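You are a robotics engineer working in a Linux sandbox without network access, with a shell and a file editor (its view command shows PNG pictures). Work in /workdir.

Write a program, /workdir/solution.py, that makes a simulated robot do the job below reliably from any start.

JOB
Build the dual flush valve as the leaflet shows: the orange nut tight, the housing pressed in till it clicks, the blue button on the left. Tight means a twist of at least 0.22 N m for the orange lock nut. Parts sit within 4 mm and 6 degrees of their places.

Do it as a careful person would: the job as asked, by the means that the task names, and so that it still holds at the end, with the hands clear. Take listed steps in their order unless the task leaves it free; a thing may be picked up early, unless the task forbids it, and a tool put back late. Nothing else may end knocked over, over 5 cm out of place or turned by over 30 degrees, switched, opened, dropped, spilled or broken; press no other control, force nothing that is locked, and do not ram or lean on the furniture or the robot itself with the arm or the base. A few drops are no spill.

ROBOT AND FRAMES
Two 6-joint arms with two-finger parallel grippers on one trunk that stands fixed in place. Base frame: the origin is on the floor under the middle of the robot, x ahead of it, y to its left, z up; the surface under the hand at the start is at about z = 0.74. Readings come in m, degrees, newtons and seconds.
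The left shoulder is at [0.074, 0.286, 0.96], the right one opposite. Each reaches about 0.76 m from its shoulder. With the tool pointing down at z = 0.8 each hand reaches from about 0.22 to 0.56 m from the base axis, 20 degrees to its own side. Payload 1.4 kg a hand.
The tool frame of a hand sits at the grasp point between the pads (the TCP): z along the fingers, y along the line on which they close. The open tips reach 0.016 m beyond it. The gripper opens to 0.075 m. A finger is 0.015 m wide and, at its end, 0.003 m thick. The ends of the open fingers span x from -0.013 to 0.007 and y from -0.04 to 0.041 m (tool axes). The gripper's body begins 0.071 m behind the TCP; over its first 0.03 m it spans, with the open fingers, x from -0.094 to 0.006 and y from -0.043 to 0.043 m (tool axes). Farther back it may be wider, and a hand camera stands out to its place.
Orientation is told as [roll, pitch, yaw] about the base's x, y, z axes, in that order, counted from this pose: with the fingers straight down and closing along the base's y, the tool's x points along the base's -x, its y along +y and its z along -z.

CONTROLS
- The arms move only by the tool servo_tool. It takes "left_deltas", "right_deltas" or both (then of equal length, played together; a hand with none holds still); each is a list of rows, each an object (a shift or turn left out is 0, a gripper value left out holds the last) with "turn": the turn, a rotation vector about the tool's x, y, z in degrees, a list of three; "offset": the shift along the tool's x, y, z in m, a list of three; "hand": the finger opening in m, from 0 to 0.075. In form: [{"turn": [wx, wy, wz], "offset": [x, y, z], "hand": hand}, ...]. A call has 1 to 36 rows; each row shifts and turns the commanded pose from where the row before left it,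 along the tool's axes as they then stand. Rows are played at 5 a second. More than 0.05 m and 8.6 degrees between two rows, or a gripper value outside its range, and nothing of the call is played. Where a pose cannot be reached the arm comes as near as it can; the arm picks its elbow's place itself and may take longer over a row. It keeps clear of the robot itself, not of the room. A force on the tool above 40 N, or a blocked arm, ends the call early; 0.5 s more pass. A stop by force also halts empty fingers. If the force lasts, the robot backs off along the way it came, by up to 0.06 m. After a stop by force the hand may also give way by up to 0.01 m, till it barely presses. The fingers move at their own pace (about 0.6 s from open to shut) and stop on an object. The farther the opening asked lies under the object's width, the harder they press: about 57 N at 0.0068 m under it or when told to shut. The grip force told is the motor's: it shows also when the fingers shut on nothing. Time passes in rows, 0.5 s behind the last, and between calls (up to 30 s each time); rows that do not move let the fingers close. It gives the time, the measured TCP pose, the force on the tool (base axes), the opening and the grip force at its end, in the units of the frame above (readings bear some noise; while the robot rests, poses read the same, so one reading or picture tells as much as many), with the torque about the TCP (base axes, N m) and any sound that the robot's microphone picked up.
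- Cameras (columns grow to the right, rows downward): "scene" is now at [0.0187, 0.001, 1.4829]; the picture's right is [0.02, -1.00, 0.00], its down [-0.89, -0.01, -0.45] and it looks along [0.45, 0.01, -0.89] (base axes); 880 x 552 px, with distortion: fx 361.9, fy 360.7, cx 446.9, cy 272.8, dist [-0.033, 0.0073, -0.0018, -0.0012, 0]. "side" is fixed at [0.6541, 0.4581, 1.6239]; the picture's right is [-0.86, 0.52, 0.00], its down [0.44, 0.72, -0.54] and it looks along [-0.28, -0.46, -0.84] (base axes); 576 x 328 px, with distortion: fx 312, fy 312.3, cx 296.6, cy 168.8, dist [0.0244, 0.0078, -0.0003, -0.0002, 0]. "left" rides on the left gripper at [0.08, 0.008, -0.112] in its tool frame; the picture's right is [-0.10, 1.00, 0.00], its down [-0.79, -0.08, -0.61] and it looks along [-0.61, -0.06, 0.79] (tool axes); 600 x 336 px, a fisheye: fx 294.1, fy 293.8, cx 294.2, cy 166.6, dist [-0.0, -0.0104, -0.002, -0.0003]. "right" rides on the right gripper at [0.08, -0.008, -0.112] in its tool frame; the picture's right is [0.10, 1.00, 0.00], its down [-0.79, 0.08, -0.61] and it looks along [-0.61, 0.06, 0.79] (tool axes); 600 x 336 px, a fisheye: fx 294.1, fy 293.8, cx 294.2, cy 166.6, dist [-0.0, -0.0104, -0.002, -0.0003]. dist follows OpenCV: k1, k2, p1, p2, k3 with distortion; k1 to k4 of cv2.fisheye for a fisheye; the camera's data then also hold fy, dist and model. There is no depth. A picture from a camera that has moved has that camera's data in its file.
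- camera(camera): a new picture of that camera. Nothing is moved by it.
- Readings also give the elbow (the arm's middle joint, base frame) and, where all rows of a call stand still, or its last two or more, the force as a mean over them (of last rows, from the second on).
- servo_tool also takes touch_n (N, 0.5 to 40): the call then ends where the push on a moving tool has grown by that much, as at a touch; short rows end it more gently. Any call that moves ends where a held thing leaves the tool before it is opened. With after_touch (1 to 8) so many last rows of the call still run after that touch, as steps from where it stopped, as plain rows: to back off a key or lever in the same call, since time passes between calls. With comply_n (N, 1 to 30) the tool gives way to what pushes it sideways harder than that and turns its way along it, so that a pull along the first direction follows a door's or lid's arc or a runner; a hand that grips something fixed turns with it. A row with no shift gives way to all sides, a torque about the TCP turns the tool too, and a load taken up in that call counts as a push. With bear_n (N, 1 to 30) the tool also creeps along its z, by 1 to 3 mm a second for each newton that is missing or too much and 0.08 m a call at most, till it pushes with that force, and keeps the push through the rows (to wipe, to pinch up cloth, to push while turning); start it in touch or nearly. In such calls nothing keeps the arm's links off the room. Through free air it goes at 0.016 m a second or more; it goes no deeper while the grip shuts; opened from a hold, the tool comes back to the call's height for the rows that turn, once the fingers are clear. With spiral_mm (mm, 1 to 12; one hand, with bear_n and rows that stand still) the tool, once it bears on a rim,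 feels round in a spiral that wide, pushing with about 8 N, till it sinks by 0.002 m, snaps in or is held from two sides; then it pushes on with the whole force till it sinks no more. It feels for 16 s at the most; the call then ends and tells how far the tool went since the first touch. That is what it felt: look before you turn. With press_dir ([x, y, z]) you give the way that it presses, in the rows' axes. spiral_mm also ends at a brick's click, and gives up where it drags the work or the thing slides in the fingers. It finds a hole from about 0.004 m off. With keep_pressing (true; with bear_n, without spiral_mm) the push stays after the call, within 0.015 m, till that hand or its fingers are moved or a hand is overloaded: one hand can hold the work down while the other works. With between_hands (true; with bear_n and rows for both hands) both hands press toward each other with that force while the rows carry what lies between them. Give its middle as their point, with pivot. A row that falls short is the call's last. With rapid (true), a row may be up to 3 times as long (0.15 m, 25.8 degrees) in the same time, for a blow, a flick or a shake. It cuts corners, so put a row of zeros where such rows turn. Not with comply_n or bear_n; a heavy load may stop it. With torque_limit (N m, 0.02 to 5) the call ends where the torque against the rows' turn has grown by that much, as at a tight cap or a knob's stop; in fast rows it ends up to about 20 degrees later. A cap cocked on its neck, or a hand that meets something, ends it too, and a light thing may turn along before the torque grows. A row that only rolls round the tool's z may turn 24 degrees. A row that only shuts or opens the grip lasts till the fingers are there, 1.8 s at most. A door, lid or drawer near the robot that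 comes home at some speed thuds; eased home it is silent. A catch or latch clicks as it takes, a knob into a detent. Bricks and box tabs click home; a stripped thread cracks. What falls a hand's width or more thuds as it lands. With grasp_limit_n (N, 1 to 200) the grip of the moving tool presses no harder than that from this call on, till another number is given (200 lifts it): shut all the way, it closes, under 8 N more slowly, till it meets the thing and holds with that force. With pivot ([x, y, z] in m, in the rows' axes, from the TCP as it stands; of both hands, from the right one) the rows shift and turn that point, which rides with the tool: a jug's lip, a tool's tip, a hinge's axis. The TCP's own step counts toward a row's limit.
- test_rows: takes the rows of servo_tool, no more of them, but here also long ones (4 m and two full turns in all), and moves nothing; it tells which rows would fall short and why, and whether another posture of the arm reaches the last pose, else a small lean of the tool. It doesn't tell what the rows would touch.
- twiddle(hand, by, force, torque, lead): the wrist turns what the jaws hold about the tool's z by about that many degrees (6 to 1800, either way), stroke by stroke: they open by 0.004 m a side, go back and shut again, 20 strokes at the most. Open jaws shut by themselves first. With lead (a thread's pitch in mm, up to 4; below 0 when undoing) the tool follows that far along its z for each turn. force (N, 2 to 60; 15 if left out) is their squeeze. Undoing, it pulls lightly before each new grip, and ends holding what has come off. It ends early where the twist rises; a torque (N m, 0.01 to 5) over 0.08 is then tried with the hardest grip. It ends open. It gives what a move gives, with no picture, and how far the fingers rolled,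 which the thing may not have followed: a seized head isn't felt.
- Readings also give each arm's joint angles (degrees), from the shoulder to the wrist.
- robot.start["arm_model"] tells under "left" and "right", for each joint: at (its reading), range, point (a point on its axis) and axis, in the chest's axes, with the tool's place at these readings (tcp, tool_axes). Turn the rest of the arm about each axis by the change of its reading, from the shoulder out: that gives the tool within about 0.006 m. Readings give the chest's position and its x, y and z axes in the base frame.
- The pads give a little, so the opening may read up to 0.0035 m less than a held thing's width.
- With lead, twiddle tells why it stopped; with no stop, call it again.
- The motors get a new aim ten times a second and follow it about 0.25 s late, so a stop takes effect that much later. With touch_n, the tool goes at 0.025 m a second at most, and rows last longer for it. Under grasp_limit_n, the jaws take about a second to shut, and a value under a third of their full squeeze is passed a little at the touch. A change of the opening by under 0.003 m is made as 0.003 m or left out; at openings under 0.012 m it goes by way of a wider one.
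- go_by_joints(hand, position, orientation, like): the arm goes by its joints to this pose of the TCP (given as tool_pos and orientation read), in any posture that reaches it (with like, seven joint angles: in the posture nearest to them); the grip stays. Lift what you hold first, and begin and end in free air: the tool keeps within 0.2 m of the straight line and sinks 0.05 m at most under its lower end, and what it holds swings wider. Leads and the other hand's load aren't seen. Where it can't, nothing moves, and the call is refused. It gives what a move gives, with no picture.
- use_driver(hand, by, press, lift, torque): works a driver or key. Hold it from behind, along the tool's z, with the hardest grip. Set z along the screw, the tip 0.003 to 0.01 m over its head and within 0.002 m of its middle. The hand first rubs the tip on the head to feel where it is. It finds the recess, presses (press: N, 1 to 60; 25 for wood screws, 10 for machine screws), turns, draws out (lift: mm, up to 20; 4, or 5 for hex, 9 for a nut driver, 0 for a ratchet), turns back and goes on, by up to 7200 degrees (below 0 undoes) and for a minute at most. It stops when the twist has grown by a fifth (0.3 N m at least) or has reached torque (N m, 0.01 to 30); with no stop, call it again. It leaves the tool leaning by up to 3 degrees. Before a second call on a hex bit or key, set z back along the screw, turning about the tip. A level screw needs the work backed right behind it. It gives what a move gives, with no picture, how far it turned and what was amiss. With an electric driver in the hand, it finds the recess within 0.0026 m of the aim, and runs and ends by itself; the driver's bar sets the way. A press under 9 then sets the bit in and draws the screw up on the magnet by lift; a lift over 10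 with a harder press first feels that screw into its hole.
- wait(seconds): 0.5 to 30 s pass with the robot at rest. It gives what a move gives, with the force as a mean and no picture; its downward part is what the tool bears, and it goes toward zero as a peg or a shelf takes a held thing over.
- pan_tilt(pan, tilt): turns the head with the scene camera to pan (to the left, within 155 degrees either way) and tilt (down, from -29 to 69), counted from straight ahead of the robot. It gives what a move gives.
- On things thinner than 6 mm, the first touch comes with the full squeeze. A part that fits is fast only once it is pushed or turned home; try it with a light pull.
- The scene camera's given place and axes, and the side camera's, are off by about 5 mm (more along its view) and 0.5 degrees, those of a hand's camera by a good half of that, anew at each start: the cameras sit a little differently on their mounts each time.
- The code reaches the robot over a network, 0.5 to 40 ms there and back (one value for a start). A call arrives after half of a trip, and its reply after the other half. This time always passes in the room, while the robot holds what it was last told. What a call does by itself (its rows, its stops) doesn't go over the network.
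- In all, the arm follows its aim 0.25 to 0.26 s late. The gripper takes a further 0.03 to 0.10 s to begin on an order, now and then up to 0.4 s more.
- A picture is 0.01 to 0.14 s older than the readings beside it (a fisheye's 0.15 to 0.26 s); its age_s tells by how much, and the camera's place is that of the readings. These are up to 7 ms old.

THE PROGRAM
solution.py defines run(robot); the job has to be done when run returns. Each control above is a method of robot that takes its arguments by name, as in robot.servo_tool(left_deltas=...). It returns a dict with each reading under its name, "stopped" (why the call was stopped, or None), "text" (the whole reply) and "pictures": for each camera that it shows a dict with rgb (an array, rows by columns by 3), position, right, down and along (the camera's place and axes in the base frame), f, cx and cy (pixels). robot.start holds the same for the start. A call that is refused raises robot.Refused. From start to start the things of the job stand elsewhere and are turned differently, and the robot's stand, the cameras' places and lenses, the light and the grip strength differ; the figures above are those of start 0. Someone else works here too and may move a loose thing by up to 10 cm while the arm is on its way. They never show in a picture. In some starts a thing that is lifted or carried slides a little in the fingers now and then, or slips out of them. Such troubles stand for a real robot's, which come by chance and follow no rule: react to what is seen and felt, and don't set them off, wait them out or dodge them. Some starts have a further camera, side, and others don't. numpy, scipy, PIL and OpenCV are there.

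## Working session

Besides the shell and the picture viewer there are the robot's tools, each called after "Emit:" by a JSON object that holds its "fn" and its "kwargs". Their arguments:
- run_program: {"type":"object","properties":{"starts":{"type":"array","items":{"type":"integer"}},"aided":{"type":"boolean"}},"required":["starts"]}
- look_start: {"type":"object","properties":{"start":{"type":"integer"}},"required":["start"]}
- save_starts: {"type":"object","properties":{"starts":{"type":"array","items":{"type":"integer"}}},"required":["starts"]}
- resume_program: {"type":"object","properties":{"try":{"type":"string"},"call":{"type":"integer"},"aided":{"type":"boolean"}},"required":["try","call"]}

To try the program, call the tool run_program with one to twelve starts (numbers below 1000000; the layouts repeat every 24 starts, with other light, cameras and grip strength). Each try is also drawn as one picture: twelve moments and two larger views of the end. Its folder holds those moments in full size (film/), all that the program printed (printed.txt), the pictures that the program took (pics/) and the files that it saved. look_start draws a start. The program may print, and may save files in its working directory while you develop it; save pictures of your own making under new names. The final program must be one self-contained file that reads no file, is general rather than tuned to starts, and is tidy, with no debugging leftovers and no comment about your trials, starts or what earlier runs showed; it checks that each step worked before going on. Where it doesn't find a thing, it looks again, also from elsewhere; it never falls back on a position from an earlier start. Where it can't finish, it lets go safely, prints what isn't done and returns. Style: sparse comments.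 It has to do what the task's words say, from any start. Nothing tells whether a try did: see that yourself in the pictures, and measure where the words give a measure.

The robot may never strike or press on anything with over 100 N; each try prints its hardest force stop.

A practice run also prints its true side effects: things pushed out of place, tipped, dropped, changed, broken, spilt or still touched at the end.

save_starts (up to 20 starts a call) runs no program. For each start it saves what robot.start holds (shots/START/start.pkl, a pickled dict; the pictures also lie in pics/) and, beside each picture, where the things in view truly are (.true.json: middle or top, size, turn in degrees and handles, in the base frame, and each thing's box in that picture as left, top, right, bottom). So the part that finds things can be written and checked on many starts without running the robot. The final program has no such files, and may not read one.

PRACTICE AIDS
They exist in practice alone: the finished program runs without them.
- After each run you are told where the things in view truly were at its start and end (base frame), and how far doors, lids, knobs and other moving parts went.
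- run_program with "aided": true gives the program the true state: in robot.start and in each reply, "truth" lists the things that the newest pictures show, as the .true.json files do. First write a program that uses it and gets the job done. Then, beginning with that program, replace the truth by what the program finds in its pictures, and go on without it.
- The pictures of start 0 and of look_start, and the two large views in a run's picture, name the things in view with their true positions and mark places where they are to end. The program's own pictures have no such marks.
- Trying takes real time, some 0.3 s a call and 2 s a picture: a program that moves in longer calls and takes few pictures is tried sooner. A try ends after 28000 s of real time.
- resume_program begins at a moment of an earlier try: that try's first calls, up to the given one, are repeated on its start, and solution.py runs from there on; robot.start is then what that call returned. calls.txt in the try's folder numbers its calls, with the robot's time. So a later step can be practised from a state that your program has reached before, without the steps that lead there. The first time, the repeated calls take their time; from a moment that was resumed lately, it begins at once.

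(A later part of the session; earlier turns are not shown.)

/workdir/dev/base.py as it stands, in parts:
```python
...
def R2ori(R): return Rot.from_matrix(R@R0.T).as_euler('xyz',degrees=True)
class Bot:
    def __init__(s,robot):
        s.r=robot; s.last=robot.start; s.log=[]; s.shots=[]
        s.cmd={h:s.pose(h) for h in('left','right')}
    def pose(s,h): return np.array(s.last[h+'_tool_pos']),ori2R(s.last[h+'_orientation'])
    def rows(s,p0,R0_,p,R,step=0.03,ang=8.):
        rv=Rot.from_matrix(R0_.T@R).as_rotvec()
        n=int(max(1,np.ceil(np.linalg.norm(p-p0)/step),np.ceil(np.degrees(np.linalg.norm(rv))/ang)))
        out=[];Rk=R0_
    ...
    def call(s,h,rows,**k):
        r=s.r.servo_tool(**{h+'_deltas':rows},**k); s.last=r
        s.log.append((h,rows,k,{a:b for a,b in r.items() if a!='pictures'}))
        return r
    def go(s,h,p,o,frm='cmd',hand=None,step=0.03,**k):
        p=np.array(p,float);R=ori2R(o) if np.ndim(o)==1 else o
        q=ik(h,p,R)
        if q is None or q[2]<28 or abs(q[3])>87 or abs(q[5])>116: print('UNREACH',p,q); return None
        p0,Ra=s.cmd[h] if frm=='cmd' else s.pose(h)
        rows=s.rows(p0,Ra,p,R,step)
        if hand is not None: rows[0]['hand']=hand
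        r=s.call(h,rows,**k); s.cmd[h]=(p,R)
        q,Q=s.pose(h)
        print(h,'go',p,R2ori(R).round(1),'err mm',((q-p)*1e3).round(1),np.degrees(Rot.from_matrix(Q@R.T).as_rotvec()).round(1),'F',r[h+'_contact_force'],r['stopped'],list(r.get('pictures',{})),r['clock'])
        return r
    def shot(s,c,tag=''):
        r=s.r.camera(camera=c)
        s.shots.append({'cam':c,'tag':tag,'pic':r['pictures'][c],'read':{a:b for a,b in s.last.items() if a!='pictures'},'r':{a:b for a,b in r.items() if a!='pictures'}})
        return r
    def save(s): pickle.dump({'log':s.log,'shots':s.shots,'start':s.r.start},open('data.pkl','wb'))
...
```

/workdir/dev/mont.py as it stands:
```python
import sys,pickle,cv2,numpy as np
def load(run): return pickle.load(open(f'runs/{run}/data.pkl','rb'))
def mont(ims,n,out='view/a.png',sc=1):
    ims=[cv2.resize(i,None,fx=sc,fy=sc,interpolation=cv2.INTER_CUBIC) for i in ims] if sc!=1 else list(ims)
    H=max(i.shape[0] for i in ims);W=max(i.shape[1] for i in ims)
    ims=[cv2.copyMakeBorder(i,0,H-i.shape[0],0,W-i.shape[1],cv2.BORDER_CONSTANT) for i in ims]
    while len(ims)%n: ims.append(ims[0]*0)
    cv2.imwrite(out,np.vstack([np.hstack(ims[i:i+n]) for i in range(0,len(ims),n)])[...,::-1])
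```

Emit:
{"fn": "run_program", "kwargs": {"starts": [9,1]}}

```text
start 9: the program ran to its end; ended at 151 s after 111 calls; force stops 0; side effects: none; picture: runs/005_start9/film.png
truly, at the start (base frame, m): red valve seal middle [0.316, -0.092, 0.756], turned -19.0 degrees; overflow tube middle [0.261, -0.18, 0.789], turned -58.0 degrees; green valve float middle [0.267, 0.128, 0.759], turned -102.0 degrees; blue valve float middle [0.294, 0.067, 0.764], turned -100.0 degrees; float cage middle [0.381, 0.256, 0.79], turned -118.0 degrees; bridge leg middle [0.475, -0.31, 0.817], turned -90.0 degrees; bridge leg middle [0.475, -0.37, 0.817], turned -90.0 degrees; valve bridge middle [0.418, -0.265, 0.754], turned 81.0 degrees; blue push button middle [0.528, -0.131, 0.773], turned 94.0 degrees; green push button middle [0.528, -0.201, 0.773], turned 147.0 degrees; orange lock nut middle [0.479, 0.236, 0.758], turned 139.0 degrees; button housing middle [0.395, -0.383, 0.761], turned -13.0 degrees; flush valve outlet middle [0.41, -0.07, 0.784], turned -90.0 degrees; black work board middle [0.39, -0.07, 0.757], turned -90.0 degrees; valve leaflet middle [0.666, 0.021, 0.873], turned -87.0 degrees
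truly, at the end (base frame, m): red valve seal middle [0.316, -0.092, 0.756], turned -19.0 degrees; overflow tube middle [0.261, -0.18, 0.789], turned -58.0 degrees; green valve float middle [0.267, 0.128, 0.759], turned -102.0 degrees; blue valve float middle [0.294, 0.067, 0.764], turned -100.0 degrees; float cage middle [0.381, 0.256, 0.79], turned -118.0 degrees; bridge leg middle [0.475, -0.31, 0.817], turned -90.0 degrees; bridge leg middle [0.475, -0.37, 0.817], turned -90.0 degrees; valve bridge middle [0.418, -0.265, 0.754], turned 81.0 degrees; blue push button middle [0.528, -0.131, 0.773], turned 94.0 degrees; green push button middle [0.528, -0.201, 0.773], turned 147.0 degrees; orange lock nut middle [0.479, 0.236, 0.758], turned 139.0 degrees; button housing middle [0.395, -0.383, 0.761], turned -13.0 degrees; flush valve outlet middle [0.41, -0.07, 0.784], turned -90.0 degrees; black work board middle [0.39, -0.07, 0.757], turned -90.0 degrees; valve leaflet middle [0.666, 0.021, 0.873], turned -87.0 degrees
right go [ 0.3  -0.35  1.  ] [0. 0. 0.] err mm [-0.4  2.3 -2.8] [ 0.2 -0.9 -1.1] F [-5.2, 2.1, -3.1] None [] 1.2
left go [0.42 0.1  0.95] [  0. -25. -25.] err mm [-2.6  3.2 -6.2] [1.1 2.  2.3] F [6.4, -4.1, 1.1] None [] 2.9

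start 1: the program ran to its end; ended at 153 s after 111 calls; force stops 0; side effects: none; picture: runs/005_start1/film.png
truly, at the start (base frame, m): red valve seal middle [0.308, 0.068, 0.756], turned 22.0 degrees; overflow tube middle [0.353, 0.353, 0.789], turned -34.0 degrees; green valve float middle [0.478, 0.384, 0.759], turned 19.0 degrees; blue valve float middle [0.245, 0.148, 0.764], turned 178.0 degrees; float cage middle [0.373, 0.254, 0.79], turned 97.0 degrees; bridge leg middle [0.475, -0.21, 0.817], turned -90.0 degrees; bridge leg middle [0.475, -0.27, 0.817], turned -90.0 degrees; valve bridge middle [0.277, -0.103, 0.754], turned -68.0 degrees; blue push button middle [0.491, -0.101, 0.773], turned -179.0 degrees; green push button middle [0.525, -0.278, 0.773], turned -26.0 degrees; orange lock nut middle [0.469, 0.268, 0.758], turned 124.0 degrees; button housing middle [0.405, -0.343, 0.761], turned -72.0 degrees; flush valve outlet middle [0.41, 0.03, 0.784], turned -90.0 degrees; black work board middle [0.39, 0.03, 0.757], turned -90.0 degrees; valve leaflet middle [0.68, 0.113, 0.873], turned -94.0 degrees
truly, at the end (base frame, m): red valve seal middle [0.308, 0.068, 0.756], turned 22.0 degrees; overflow tube middle [0.353, 0.353, 0.789], turned -34.0 degrees; green valve float middle [0.478, 0.384, 0.759], turned 19.0 degrees; blue valve float middle [0.245, 0.148, 0.764], turned 178.0 degrees; float cage middle [0.373, 0.254, 0.79], turned 97.0 degrees; bridge leg middle [0.475, -0.21, 0.817], turned -90.0 degrees; bridge leg middle [0.475, -0.27, 0.817], turned -90.0 degrees; valve bridge middle [0.277, -0.103, 0.754], turned -68.0 degrees; blue push button middle [0.491, -0.101, 0.773], turned -179.0 degrees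; green push button middle [0.525, -0.278, 0.773], turned -26.0 degrees; orange lock nut middle [0.469, 0.268, 0.758], turned 124.0 degrees; button housing middle [0.405, -0.343, 0.761], turned -72.0 degrees; flush valve outlet middle [0.41, 0.03, 0.784], turned -90.0 degrees; black work board middle [0.39, 0.03, 0.757], turned -90.0 degrees; valve leaflet middle [0.68, 0.113, 0.873], turned -94.0 degrees
right go [ 0.3  -0.35  1.  ] [0. 0. 0.] err mm [ 0.1 -1.3 -1. ] [ 0.1 -0.6  1.3] F [-5.2, 0.2, -3.1] None [] 1.8
left go [0.42 0.1  0.95] [  0. -25. -25.] err mm [-6.  -1.1 -1.7] [0.4 1.9 1.5] F [5.2, -3.2, 2.1] None [] 3.3
```

```bash
cd /workdir; python3 -c "import matplotlib" ; python3 -c "
import pickle,numpy as np
np.set_printoptions(precision=1,suppress=True,linewidth=200)
A=pickle.load(open('runs/005_start9/rec.pkl','rb'));B=pickle.load(open('runs/005_start1/rec.pkl','rb'))
q0=A[0][0]
for i,(a,b) in enumerate(zip(A,B)):
    if i<40 or i>=54: print(i,round((a[0]-q0).sum()/(6 if i<55 else 1),1),a[1]-a[0],'|',b[1]-b[0],a[2] if i%4==0 else '')
"
```

```text
0 0.0 [-0.2  1.4 -0.9  1.   0.5  0.6] | [ 0.4  0.6 -0.7  0.8  0.3  0.8] [5.0, -3.7, 0.8]
1 0.0 [-0.2  1.3 -0.9  1.   0.5  0.6] | [ 0.4  0.6 -0.7  0.8  0.3  0.7] 
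2 0.0 [-0.2  1.3 -0.9  1.   0.5  0.6] | [ 0.4  0.6 -0.7  0.8  0.3  0.7] 
3 0.0 [-0.2  1.3 -0.8  1.   0.5  0.6] | [ 0.4  0.6 -0.7  0.8  0.3  0.7] 
4 0.4 [-0.4  0.9 -0.6  0.4  0.2  0.1] | [ 0.1  0.2 -0.6  0.2 -0.1  0.4] [3.9, -1.6, 1.7]
5 0.8 [-0.4  0.5 -0.8 -0.  -0.2 -0.2] | [-0.1 -0.2 -0.6 -0.1 -0.4  0. ] 
6 1.2 [-0.5  0.1 -0.2 -0.4 -0.5 -0.6] | [-0.4 -0.6 -0.6 -0.5 -0.8 -0.4] 
7 1.6 [-0.2 -0.3 -0.6 -0.6 -0.4 -0.6] | [-0.1 -0.9 -0.5 -0.7 -0.3 -0.4] 
8 2.0 [-0.4 -0.7 -0.5 -0.7 -0.8 -0.7] | [-0.2 -1.3 -0.1 -1.  -0.5 -0.5] [1.8, 0.1, 2.5]
9 2.4 [-0.3 -1.  -0.2 -0.8 -0.8 -0.8] | [-0.2 -1.3 -0.3 -0.9 -0.5 -0.7] 
10 2.8 [-0.3 -0.9 -0.6 -0.6 -0.5 -0.4] | [-0.2 -1.2 -0.5 -0.8 -0.5 -0.7] 
11 3.2 [-0.3 -1.  -0.5 -0.5 -0.7 -0.5] | [-0.2 -1.4 -0.2 -1.  -0.4 -0.7] 
12 3.6 [-0.1 -1.2 -0.4 -0.6 -0.5 -0.6] | [-0.2 -1.2 -0.5 -0.6 -0.5 -0.6] [-0.9, 1.7, 1.4]
13 4.0 [-0.3 -1.  -0.7 -0.5 -0.5 -0.7] | [-0.2 -1.3 -0.3 -0.9 -0.7 -0.7] 
14 4.4 [-0.4 -0.7 -0.7 -0.3 -0.7 -0.8] | [-0.1 -1.  -0.7 -0.7 -0.6 -0.7] 
15 4.8 [-0.4 -1.1 -0.5 -0.5 -0.8 -0.8] | [-0.2 -1.  -0.7 -0.6 -0.6 -0.6] 
16 5.2 [-0.3 -1.  -0.5 -0.7 -0.7 -0.7] | [-0.4 -1.  -0.6 -0.6 -0.6 -0.7] [0.6, 1.3, 2.9]
17 5.6 [-0.3 -1.3 -0.2 -0.8 -0.7 -0.8] | [-0.3 -1.2 -0.2 -0.7 -0.5 -0.6] 
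18 5.6 [-0.3 -1.3 -0.2 -0.8 -0.6 -0.8] | [-0.2 -1.1 -0.2 -0.7 -0.5 -0.6] 
19 5.6 [-0.3 -1.3 -0.2 -0.8 -0.6 -0.8] | [-0.2 -1.1 -0.2 -0.7 -0.5 -0.6] 
20 5.6 [-0.2 -1.3 -0.1 -0.8 -0.6 -0.8] | [-0.2 -1.1 -0.2 -0.7 -0.5 -0.6] [0.0, 0.9, 2.2]
21 5.2 [ 0.  -0.8  0.2 -0.  -0.3 -0.4] | [ 0.  -0.7  0.2 -0.3 -0.1 -0.2] 
22 4.8 [ 0.2 -0.4  0.6  0.3  0.1  0. ] | [ 0.2 -0.4  0.6 -0.   0.2  0.1] 
23 4.4 [0.3 0.  0.1 0.8 0.4 0.3] | [0.3 0.  1.  0.4 0.5 0.5] 
24 4.0 [0.3 0.4 0.5 0.6 0.8 0.7] | [0.5 0.4 1.1 0.7 0.8 0.5] [-2.6, 0.5, -0.6]
25 3.6 [0.3 0.8 0.8 0.7 0.6 0.7] | [0.2 0.7 0.8 0.8 0.5 0.4] 
26 3.2 [0.2 1.1 1.  0.5 0.7 0.6] | [0.3 1.1 1.  0.8 0.5 0.4] 
27 2.8 [0.3 1.4 0.9 0.7 0.6 0.7] | [0.3 1.4 0.9 0.8 0.5 0.4] 
28 2.4 [0.4 1.4 1.1 0.6 0.7 0.8] | [0.3 1.5 1.  0.8 0.6 0.5] [-0.2, -1.7, -3.6]
29 2.0 [0.3 1.2 0.8 0.6 0.6 0.7] | [0.4 1.7 0.7 0.9 0.5 0.5] 
30 1.6 [0.1 1.  1.1 0.4 0.6 0.7] | [0.3 1.4 0.8 0.8 0.5 0.5] 
31 1.2 [0.3 1.3 0.9 0.8 0.7 0.6] | [0.3 1.5 0.9 0.9 0.4 0.6] 
32 0.8 [0.3 1.2 1.1 0.6 0.7 0.7] | [0.4 1.5 0.9 0.9 0.6 0.7] [0.9, -1.2, -1.9]
33 0.4 [0.1 1.1 1.3 0.7 0.5 0.4] | [0.4 1.4 0.9 0.9 0.8 0.7] 
34 0.0 [0.2 1.  1.4 0.4 0.6 0.6] | [0.4 1.3 1.  0.9 0.8 0.8] 
35 0.0 [0.2 0.9 1.4 0.4 0.6 0.6] | [0.4 1.3 1.  0.9 0.8 0.7] 
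36 0.0 [0.1 0.9 1.4 0.4 0.6 0.5] | [0.4 1.3 1.  0.9 0.8 0.7] [0.0, -0.8, -2.8]
37 0.0 [0.1 0.9 1.3 0.4 0.6 0.5] | [0.4 1.3 1.  0.9 0.8 0.7] 
38 0.4 [-0.1  0.5  1.  -0.   0.3  0.2] | [0.1 0.9 0.6 0.5 0.4 0.4] 
39 0.8 [-0.3  0.1  0.5 -0.4 -0.  -0.2] | [-0.1  0.5  0.2  0.1  0.1  0. ] 
54 5.6 [-0.4 -1.  -0.4 -0.5 -0.8 -0.9] | [-0.3 -1.3 -0.2 -0.9 -0.4 -0.6] 
55 38.6 [-0.2 -1.1 -0.1 -0.6 -0.6 -0.7] | [-0.4 -1.1 -0.4 -0.6 -0.5 -0.5] 
56 38.6 [-0.1 -1.1 -0.1 -0.5 -0.6 -0.6] | [-0.3 -0.9 -0.4 -0.3 -0.5 -0.5] [1.1, 0.0, 1.7]
57 38.6 [-0.1 -1.1 -0.1 -0.5 -0.6 -0.6] | [-0.3 -0.9 -0.4 -0.3 -0.5 -0.5] 
58 28.6 [ 0.  -0.9  0.1 -0.5 -0.3 -0.5] | [ 0.2 -1.  -0.  -0.5 -0.3 -0.7] 
59 28.6 [-0.1 -0.9  0.1 -0.5 -0.4 -0.5] | [ 0.2 -1.  -0.  -0.5 -0.3 -0.7] 
60 28.6 [-0.1 -0.9  0.2 -0.5 -0.4 -0.5] | [ 0.2 -1.  -0.  -0.5 -0.3 -0.7] [-0.9, 0.1, 1.8]
61 33.6 [ 0.  -1.   0.2 -0.2 -0.4 -0.4] | [ 0.1 -0.9 -0.2 -0.4 -0.2 -0.3] 
62 33.6 [ 0.  -1.   0.2 -0.2 -0.4 -0.4] | [ 0.1 -0.9 -0.2 -0.4 -0.2 -0.3] 
63 33.6 [ 0.  -1.   0.2 -0.1 -0.4 -0.3] | [ 0.1 -0.9 -0.2 -0.4 -0.2 -0.3] 
64 38.6 [ 0.  -1.3  0.2 -0.1 -0.3 -0.3] | [ 0.  -1.2  0.1 -0.5 -0.3 -0.3] [-0.7, 1.5, 2.8]
65 38.6 [ 0.  -1.3  0.2 -0.  -0.3 -0.4] | [ 0.  -1.2  0.1 -0.5 -0.3 -0.3] 
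66 38.6 [ 0.  -1.3  0.2 -0.  -0.3 -0.3] | [ 0.  -1.2  0.1 -0.5 -0.3 -0.3] 
67 28.6 [-0.1  0.4  0.3 -0.1 -0.3 -0.3] | [ 0.   0.7 -0.  -0.2 -0.2 -0.3] 
68 28.6 [-0.2  0.4  0.2 -0.1 -0.3 -0.3] | [ 0.   0.7 -0.  -0.2 -0.2 -0.3] [-0.3, 0.8, -1.7]
69 28.6 [-0.2  0.4  0.2 -0.1 -0.3 -0.3] | [ 0.   0.7 -0.  -0.2 -0.2 -0.3] 
70 33.6 [-0.1 -0.9  0.2 -0.  -0.3 -0.3] | [ 0.  -0.8  0.2 -0.4 -0.2 -0.2] 
71 33.6 [ 0.  -0.9  0.2 -0.  -0.3 -0.3] | [ 0.  -0.8  0.2 -0.4 -0.2 -0.2] 
72 33.6 [ 0.  -0.9  0.2 -0.  -0.3 -0.3] | [ 0.  -0.8  0.2 -0.4 -0.2 -0.2] [-2.2, 2.9, 0.1]
73 38.6 [ 0.1 -0.9 -0.6 -0.  -0.3 -0.3] | [ 0.  -0.7 -0.6 -0.3 -0.3 -0.2] 
74 38.6 [ 0.1 -0.9 -0.6 -0.  -0.3 -0.2] | [ 0.  -0.7 -0.5 -0.3 -0.3 -0.2] 
75 38.6 [ 0.1 -0.9 -0.5 -0.  -0.3 -0.2] | [ 0.  -0.7 -0.5 -0.3 -0.3 -0.2] 
76 28.6 [-0.1 -0.8  1.3 -0.  -0.3 -0.2] | [ 0.  -0.8  1.4 -0.3 -0.2 -0.2] [-4.0, 2.6, -1.2]
77 28.6 [-0.1 -0.8  1.3 -0.  -0.3 -0.2] | [ 0.  -0.8  1.3 -0.3 -0.2 -0.2] 
78 28.6 [-0.1 -0.8  1.2 -0.  -0.3 -0.2] | [ 0.  -0.8  1.2 -0.3 -0.2 -0.2] 
79 33.6 [-0.1 -0.8  0.2 -0.1 -0.3 -0.2] | [ 0.  -0.7 -0.5 -0.3 -0.2 -0.2] 
80 33.6 [-0.1 -0.8  0.2 -0.1 -0.3 -0.2] | [ 0.  -0.7 -0.5 -0.3 -0.2 -0.2] [1.0, -0.2, 1.7]
81 33.6 [-0.1 -0.8  0.3 -0.1 -0.3 -0.2] | [ 0.  -0.7 -0.5 -0.3 -0.2 -0.2] 
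82 38.6 [ 0.  -0.8  0.3 -1.7 -0.2 -0.3] | [ 0.  -0.7 -0.4 -1.4 -0.3 -0.3] 
83 38.6 [-0.1 -0.8  0.3 -0.6 -0.3 -0.3] | [ 0.  -0.7 -0.3 -0.8 -0.3 -0.2] 
84 38.6 [-0.1 -0.8  0.3 -0.6 -0.2 -0.3] | [ 0.  -0.7 -0.2 -0.8 -0.3 -0.2] [-0.7, 0.5, 1.3]
85 28.6 [ 0.  -0.8  0.2  1.5 -0.3 -0.2] | [-0.1 -0.7 -0.   1.4 -0.1 -0.2] 
86 28.6 [ 0.  -0.8  0.2  0.8 -0.3 -0.2] | [-0.1 -0.7 -0.   0.3 -0.1 -0.2] 
87 28.6 [ 0.  -0.7  0.2  0.8 -0.3 -0.2] | [-0.1 -0.7  0.1  0.3 -0.1 -0.2] 
88 33.6 [ 0.  -0.7  0.2 -1.6 -0.3 -0.2] | [ 0.  -0.7  0.1 -1.2 -0.2 -0.2] [-1.9, 1.6, 1.5]
89 33.6 [ 0.  -0.7  0.2 -1.  -0.2 -0.2] | [ 0.  -0.7  0.1 -0.6 -0.2 -0.2] 
90 33.6 [ 0.  -0.7  0.2 -1.  -0.2 -0.2] | [ 0.  -0.6  0.1 -0.6 -0.2 -0.2] 
91 38.6 [-0.2 -0.7  0.2 -0.8 -1.5 -0.2] | [ 0.  -0.6 -0.  -0.5 -1.4 -0.2] 
92 38.6 [-0.2 -0.6  0.2 -0.7 -0.9 -0.2] | [ 0.1 -0.6  0.1 -0.5 -0.4 -0.2] [-3.9, 3.0, -0.5]
93 38.6 [-0.2 -0.6  0.2 -0.7 -0.9 -0.2] | [ 0.1 -0.6  0.1 -0.5 -0.4 -0.2] 
94 28.6 [-0.1 -0.6  0.2 -0.5  1.6 -0.2] | [ 0.1 -0.6  0.1 -0.7  1.6 -0.2] 
95 28.6 [-0.1 -0.6  0.2 -0.5  0.7 -0.2] | [ 0.1 -0.6  0.2 -0.7  0.7 -0.2] 
96 28.6 [-0.1 -0.6  0.2 -0.5  0.7 -0.2] | [ 0.1 -0.6  0.2 -0.7  0.7 -0.2] [-2.5, 1.8, 0.5]
97 33.6 [-0.1 -0.6  0.2 -0.5 -1.  -0.2] | [ 0.  -0.6  0.1 -0.6 -1.4 -0.2] 
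98 33.6 [-0.1 -0.6  0.2 -0.4 -0.5 -0.2] | [ 0.1 -0.6  0.1 -0.6 -0.5 -0.2] 
99 33.6 [-0.1 -0.6  0.2 -0.4 -0.5 -0.2] | [ 0.1 -0.6  0.2 -0.6 -0.5 -0.2] 
100 38.6 [-0.2 -0.6  0.2 -0.3 -0.5 -1.6] | [ 0.1 -0.6  0.2 -0.6 -0.5 -1.3] [-2.9, 2.0, -0.3]
101 38.6 [-0.2 -0.6  0.2 -0.3 -0.5 -0.9] | [ 0.1 -0.6  0.2 -0.6 -0.5 -0.5] 
102 38.6 [-0.2 -0.6  0.1 -0.3 -0.5 -0.9] | [ 0.1 -0.6  0.2 -0.6 -0.5 -0.5] 
103 28.6 [-0.1 -0.6  0.1 -0.2 -0.5  1.7] | [ 0.2 -0.6  0.2 -0.5 -0.4  1.9] 
104 28.6 [ 0.  -0.6  0.2 -0.2 -0.5  0.7] | [ 0.1 -0.6  0.2 -0.5 -0.4  0.9] [0.0, -0.7, 1.7]
105 28.6 [ 0.  -0.6  0.2 -0.2 -0.5  0.7] | [ 0.1 -0.6  0.2 -0.5 -0.4  0.9] 
106 33.6 [ 0.  -0.6  0.2 -0.2 -0.4 -1.4] | [ 0.1 -0.6  0.2 -0.2 -0.4 -0.9] 
107 33.6 [ 0.  -0.6  0.2 -0.2 -0.4 -0.8] | [ 0.1 -0.6  0.2 -0.2 -0.4 -0.4] 
108 33.6 [ 0.  -0.5  0.2 -0.2 -0.4 -0.8] | [ 0.1 -0.5  0.2 -0.2 -0.4 -0.4] [-1.4, 1.0, 1.1]Traceback (most recent call last):
  File "<string>", line 1, in <module>
    import matplotlib
ModuleNotFoundError: No module named 'matplotlib'
```

```bash
cd /workdir
cat dev/base.py > solution.py; cat >> solution.py <<'E'
def run(robot):
    b=Bot(robot)
    def view(h,t,az,tilt,up,fwd,tag):
        sg=1 if h=='left' else -1
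        a=np.degrees(np.arctan2(t[1]-0.3*sg,t[0]-0.06))+az
        e=np.array([np.cos(np.radians(a)),np.sin(np.radians(a)),0])
        if b.go(h,np.array([t[0],t[1],up])+e*fwd,[0,-tilt,a]):
            b.call(h,[{}]*3); b.shot(h,tag)
    b.go('right',[0.25,-0.40,0.97],[0,0,0])
    b.go('left',[0.25,0.40,0.97],[0,0,0])
    for h in('left','right'):
        sg=1 if h=='left' else -1
        for p,o in (([0.35,0.3*sg,0.97],[0,0,0]),([0.38,0.15*sg,0.97],[0,-10,-20*sg]),([0.36,0.0*sg,0.97],[0,-15,-30*sg])):
            b.go(h,p,o); b.call(h,[{}]*3); b.shot(h,'over')
        b.go(h,[0.45,0.17*sg,0.97],[0,-30,-20*sg])
        b.go(h,[0.58,0.17 if sg>0 else -0.05,0.90],[0,-35,10*(sg<0)])
        for w in (0.075,0.05,0.025,0.0,0.075):
            b.call(h,[{'hand':w}]+[{}]*6); b.shot(h,'grip')
        b.go(h,[0.45,0.17*sg,0.97],[0,-30,-20*sg])
        if h=='left':
            for n,t,zt in (('nut',(0.479,0.236),0.768),('cage',(0.381,0.256),0.831),('green',(0.267,0.128),0.78),('blue',(0.294,0.067),0.78),('seal',(0.316,-0.092),0.765),('out',(0.41,-0.07),0.82)):
                if n=='cage': b.go(h,[0.45,0.24,0.9],[0,-30,0])
                if n=='green': b.go(h,[0.35,0.2,0.9],[0,-20,-30])
                if n=='out': b.go(h,[0.35,-0.07,0.87],[0,-30,-45])
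                view(h,t,0,12 if n!='out' else 25,zt+0.035,0.02,n); view(h,t,25,35,zt+0.04,0.01,n)
            view(h,(0.41,-0.07),-20,50,0.86,0.0,'out')
        else:
            for n,t,zt in (('out',(0.41,-0.07),0.82),('tube',(0.261,-0.18),0.829),('bridge',(0.418,-0.265),0.76),('hous',(0.395,-0.383),0.773)):
                if n=='bridge': b.go(h,[0.33,-0.25,0.88],[0,0,0])
                if n in('bridge','hous'):
                    view(h,t,0,0,zt+0.04,-0.04,n) if False else None
                    view(h,t,0,30,zt+0.04,-0.02,n); view(h,t,-20 if n=='hous' else 30,35,zt+0.04,-0.015,n)
                else:
                    view(h,t,0,12,zt+0.035,0.02,n); view(h,t,25,35,zt+0.04,0.01,n)
            b.go(h,[0.36,-0.34,0.93],[0,-30,0])
            view(h,(0.475,-0.34),0,30,0.92,0.0,'leg'); view(h,(0.475,-0.34),20,55,0.915,0.0,'leg')
            b.go(h,[0.45,-0.17,0.93],[0,-30,20])
            view(h,(0.528,-0.165),0,30,0.83,-0.01,'but');view(h,(0.528,-0.165),20,45,0.83,0.0,'but')
            b.go(h,[0.45,-0.17,0.93],[0,-30,20])
        b.go(h,[0.36,0.1*sg,0.97],[0,-15,-30*sg]); b.go(h,[0.25,0.40*sg,0.97],[0,0,0])
    b.save()
E
sed -i "s/        print(h,'go'/        if s.verbose or r['stopped'] or 'reach' in r['text']: print(h,'go'/; s/^class Bot:/class Bot:\n    verbose=False/" dev/base.py solution.py
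```

```text
(no output)
```

Emit:
{"fn": "run_program", "kwargs": {"starts": [9]}}

```text
start 9: the program ran to its end; ended at 144 s after 132 calls; force stops 0; side effects: none; picture: runs/006_start9/film.png
truly, at the start (base frame, m): red valve seal middle [0.316, -0.092, 0.756], turned -19.0 degrees; overflow tube middle [0.261, -0.18, 0.789], turned -58.0 degrees; green valve float middle [0.267, 0.128, 0.759], turned -102.0 degrees; blue valve float middle [0.294, 0.067, 0.764], turned -100.0 degrees; float cage middle [0.381, 0.256, 0.79], turned -118.0 degrees; bridge leg middle [0.475, -0.31, 0.817], turned -90.0 degrees; bridge leg middle [0.475, -0.37, 0.817], turned -90.0 degrees; valve bridge middle [0.418, -0.265, 0.754], turned 81.0 degrees; blue push button middle [0.528, -0.131, 0.773], turned 94.0 degrees; green push button middle [0.528, -0.201, 0.773], turned 147.0 degrees; orange lock nut middle [0.479, 0.236, 0.758], turned 139.0 degrees; button housing middle [0.395, -0.383, 0.761], turned -13.0 degrees; flush valve outlet middle [0.41, -0.07, 0.784], turned -90.0 degrees; black work board middle [0.39, -0.07, 0.757], turned -90.0 degrees; valve leaflet middle [0.666, 0.021, 0.873], turned -87.0 degrees
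truly, at the end (base frame, m): red valve seal middle [0.316, -0.092, 0.756], turned -19.0 degrees; overflow tube middle [0.261, -0.18, 0.789], turned -58.0 degrees; green valve float middle [0.267, 0.128, 0.759], turned -102.0 degrees; blue valve float middle [0.294, 0.067, 0.764], turned -100.0 degrees; float cage middle [0.381, 0.256, 0.79], turned -118.0 degrees; bridge leg middle [0.475, -0.31, 0.817], turned -90.0 degrees; bridge leg middle [0.475, -0.37, 0.817], turned -90.0 degrees; valve bridge middle [0.418, -0.265, 0.754], turned 81.0 degrees; blue push button middle [0.528, -0.131, 0.773], turned 94.0 degrees; green push button middle [0.544, -0.221, 0.752], turned 10.0 degrees; orange lock nut middle [0.479, 0.236, 0.758], turned 139.0 degrees; button housing middle [0.395, -0.383, 0.761], turned -13.0 degrees; black work board middle [0.39, -0.07, 0.757], turned -90.0 degrees; flush valve outlet middle [0.41, -0.07, 0.784], turned -90.0 degrees
left go [0.2767 0.1255 0.82  ] [  0.  -35.  -14.7] err mm [ 0.2 -1.4 -2.8] [ 1.7  3.  -3. ] F [4.3, -3.2, -1.2] None [] 48.5
```

```bash
cd /workdir; python3 -c "
import sys;sys.path.append('dev')
from mont import *
d=load('006_start9')
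print([(i,s['cam'][0],s['tag']) for i,s in enumerate(d['shots'])])
S=[s for s in d['shots'] if s['tag'] not in('over','grip')]
mont([s['pic']['rgb'][:230,150:450][::-1,::-1] for s in S],5,sc=1.25)
"; python3 -c "
import pickle
d=pickle.load(open('runs/006_start9/data.pkl','rb'))
print([l for h,_,_,r in d['log'] for l in r['text'].split('\n') if not l.startswith(('left','right_','right j','chest','clock')) or 'reach' in l])"
```

```text
[(0, 'l', 'over'), (1, 'l', 'over'), (2, 'l', 'over'), (3, 'l', 'grip'), (4, 'l', 'grip'), (5, 'l', 'grip'), (6, 'l', 'grip'), (7, 'l', 'grip'), (8, 'l', 'nut'), (9, 'l', 'nut'), (10, 'l', 'cage'), (11, 'l', 'cage'), (12, 'l', 'green'), (13, 'l', 'green'), (14, 'l', 'blue'), (15, 'l', 'blue'), (16, 'l', 'seal'), (17, 'l', 'seal'), (18, 'l', 'out'), (19, 'l', 'out'), (20, 'l', 'out'), (21, 'r', 'over'), (22, 'r', 'over'), (23, 'r', 'over'), (24, 'r', 'grip'), (25, 'r', 'grip'), (26, 'r', 'grip'), (27, 'r', 'grip'), (28, 'r', 'grip'), (29, 'r', 'out'), (30, 'r', 'out'), (31, 'r', 'tube'), (32, 'r', 'tube'), (33, 'r', 'bridge'), (34, 'r', 'bridge'), (35, 'r', 'hous'), (36, 'r', 'hous'), (37, 'r', 'leg'), (38, 'r', 'leg'), (39, 'r', 'but'), (40, 'r', 'but')]
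["left hand out of reach, approached as far as the arm can: row 5 (row 5: the arm would meet the robot's body; short by 0.001 m and 3.0 degrees)"]
```

View /workdir/view/a.png

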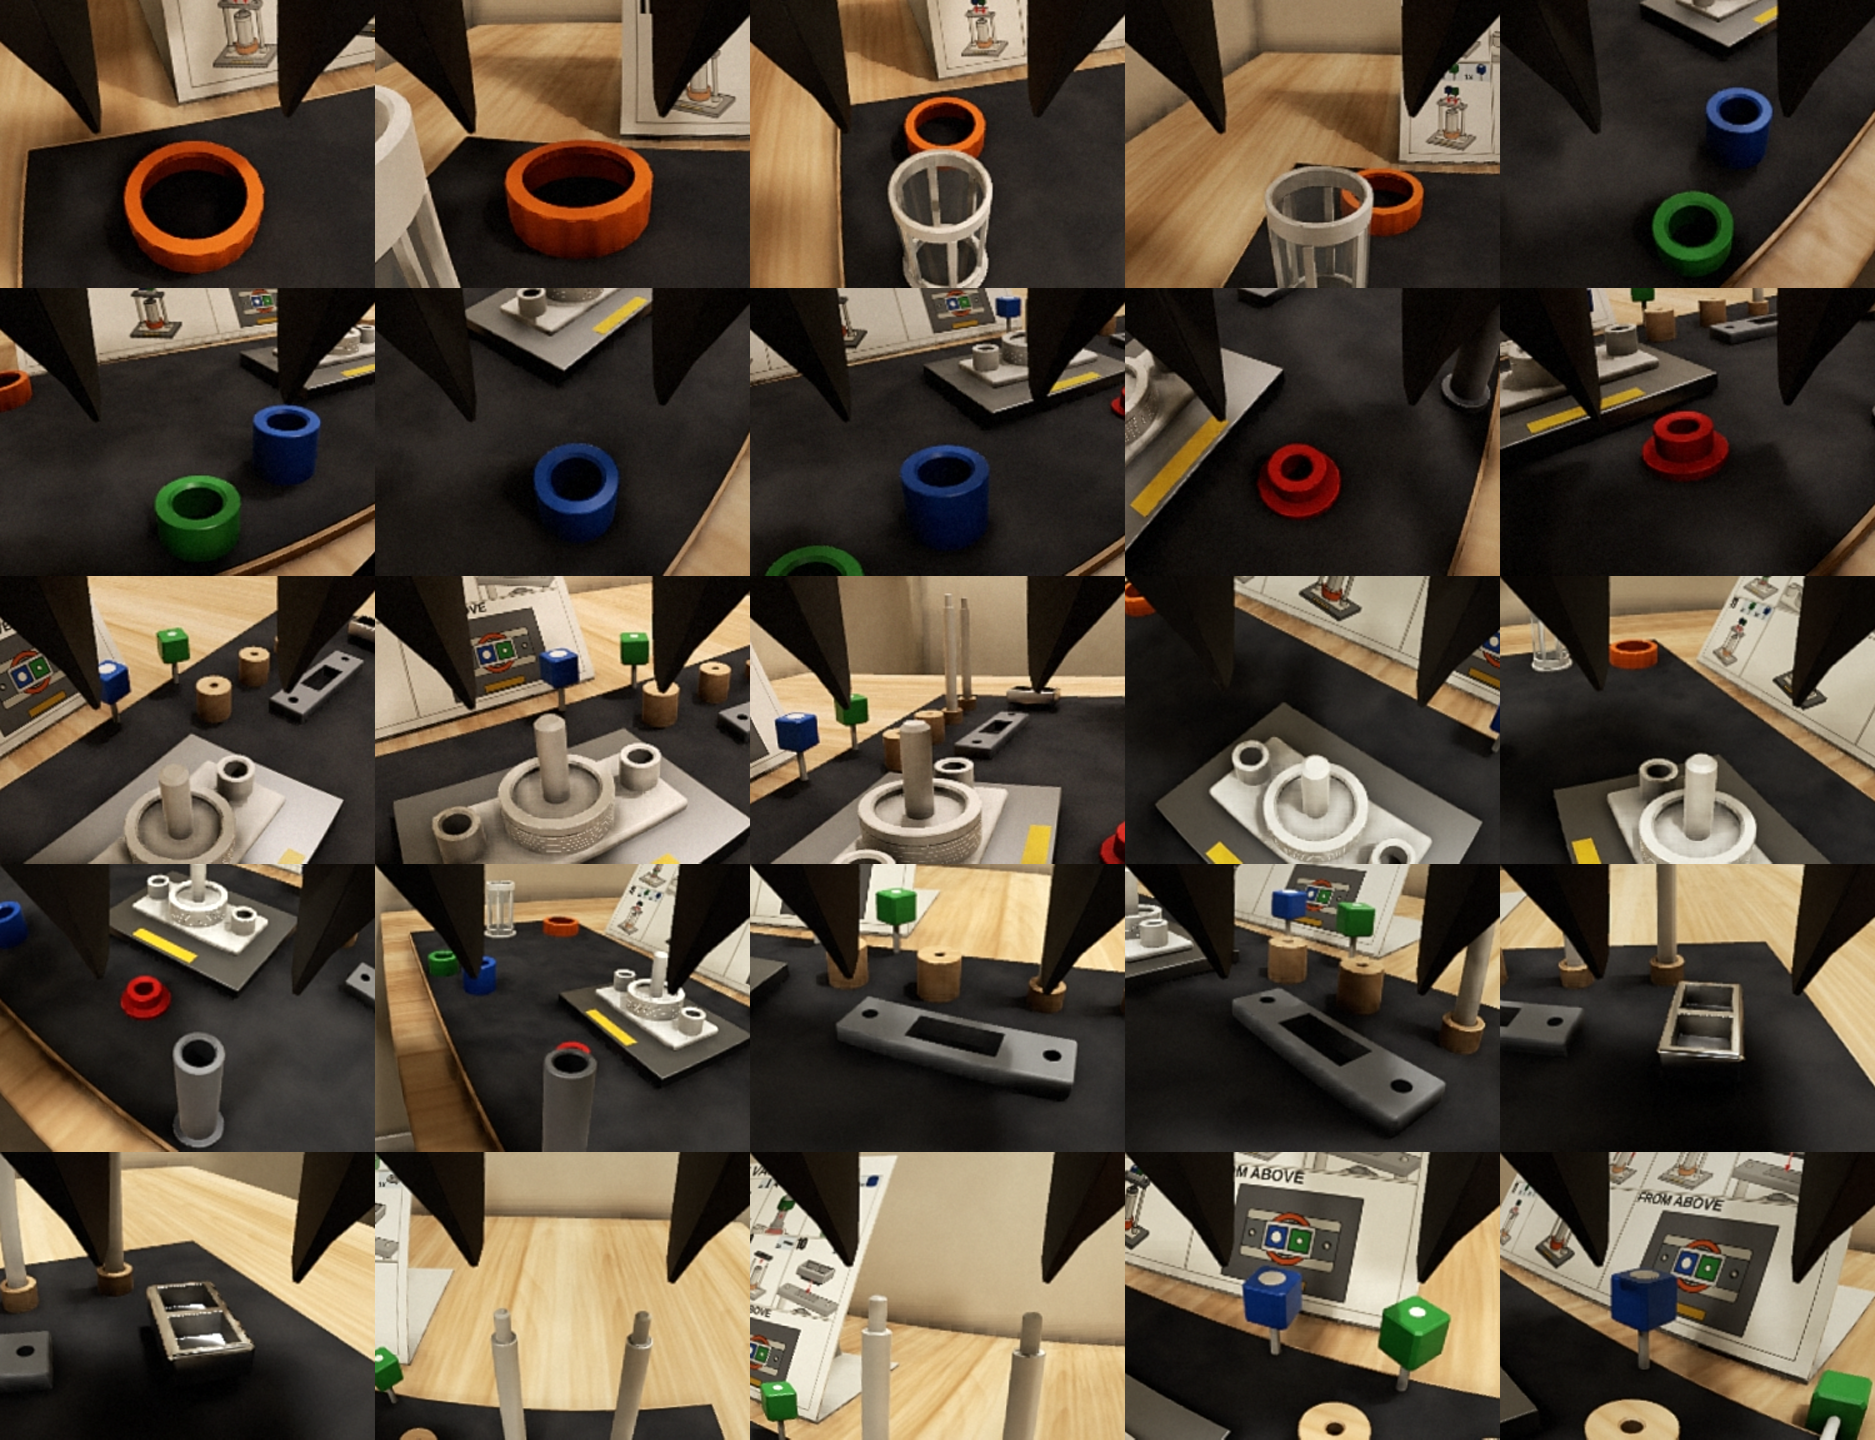

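```bash
cd /workdir; cat >> dev/mont.py <<'E'
def grid(im,x0,y0,x1,y1,sc=3,gam=0.6,st=20):
    c=im[y0:y1,x0:x1]; c=(255*(c/255.)**gam).astype(np.uint8)
    c=cv2.resize(c,None,fx=sc,fy=sc,interpolation=cv2.INTER_CUBIC)
    for x in range(-(-x0//st)*st,x1,st):
        X=int((x-x0+.5)*sc); cv2.putText(c,str(x),(X-12,12),0,0.4,(0,255,255),1)
        for y in range(-(-y0//st)*st,y1,st): cv2.circle(c,(X,int((y-y0+.5)*sc)),1,(0,255,255),-1)
    for y in range(-(-y0//st)*st,y1,st): cv2.putText(c,str(y),(0,int((y-y0+.5)*sc)+4),0,0.4,(0,255,255),1)
    return c
E
python3 -c "
import sys;sys.path.append('dev')
from mont import *
d=load('006_start9');S=d['shots']
mont([grid(S[i]['pic']['rgb'],90,110,490,336,2.3,0.5) for i in (24,3,25,4,27,6)],2)
for i in (3,4,5,6,7,24,25,26,27,28): print(S[i]['read'][S[i]['cam']+'_grip_width'],end=' ')
"
```

```text
0.075 0.0501 0.025 0.0 0.075 0.075 0.0501 0.025 0.0 0.075 
```

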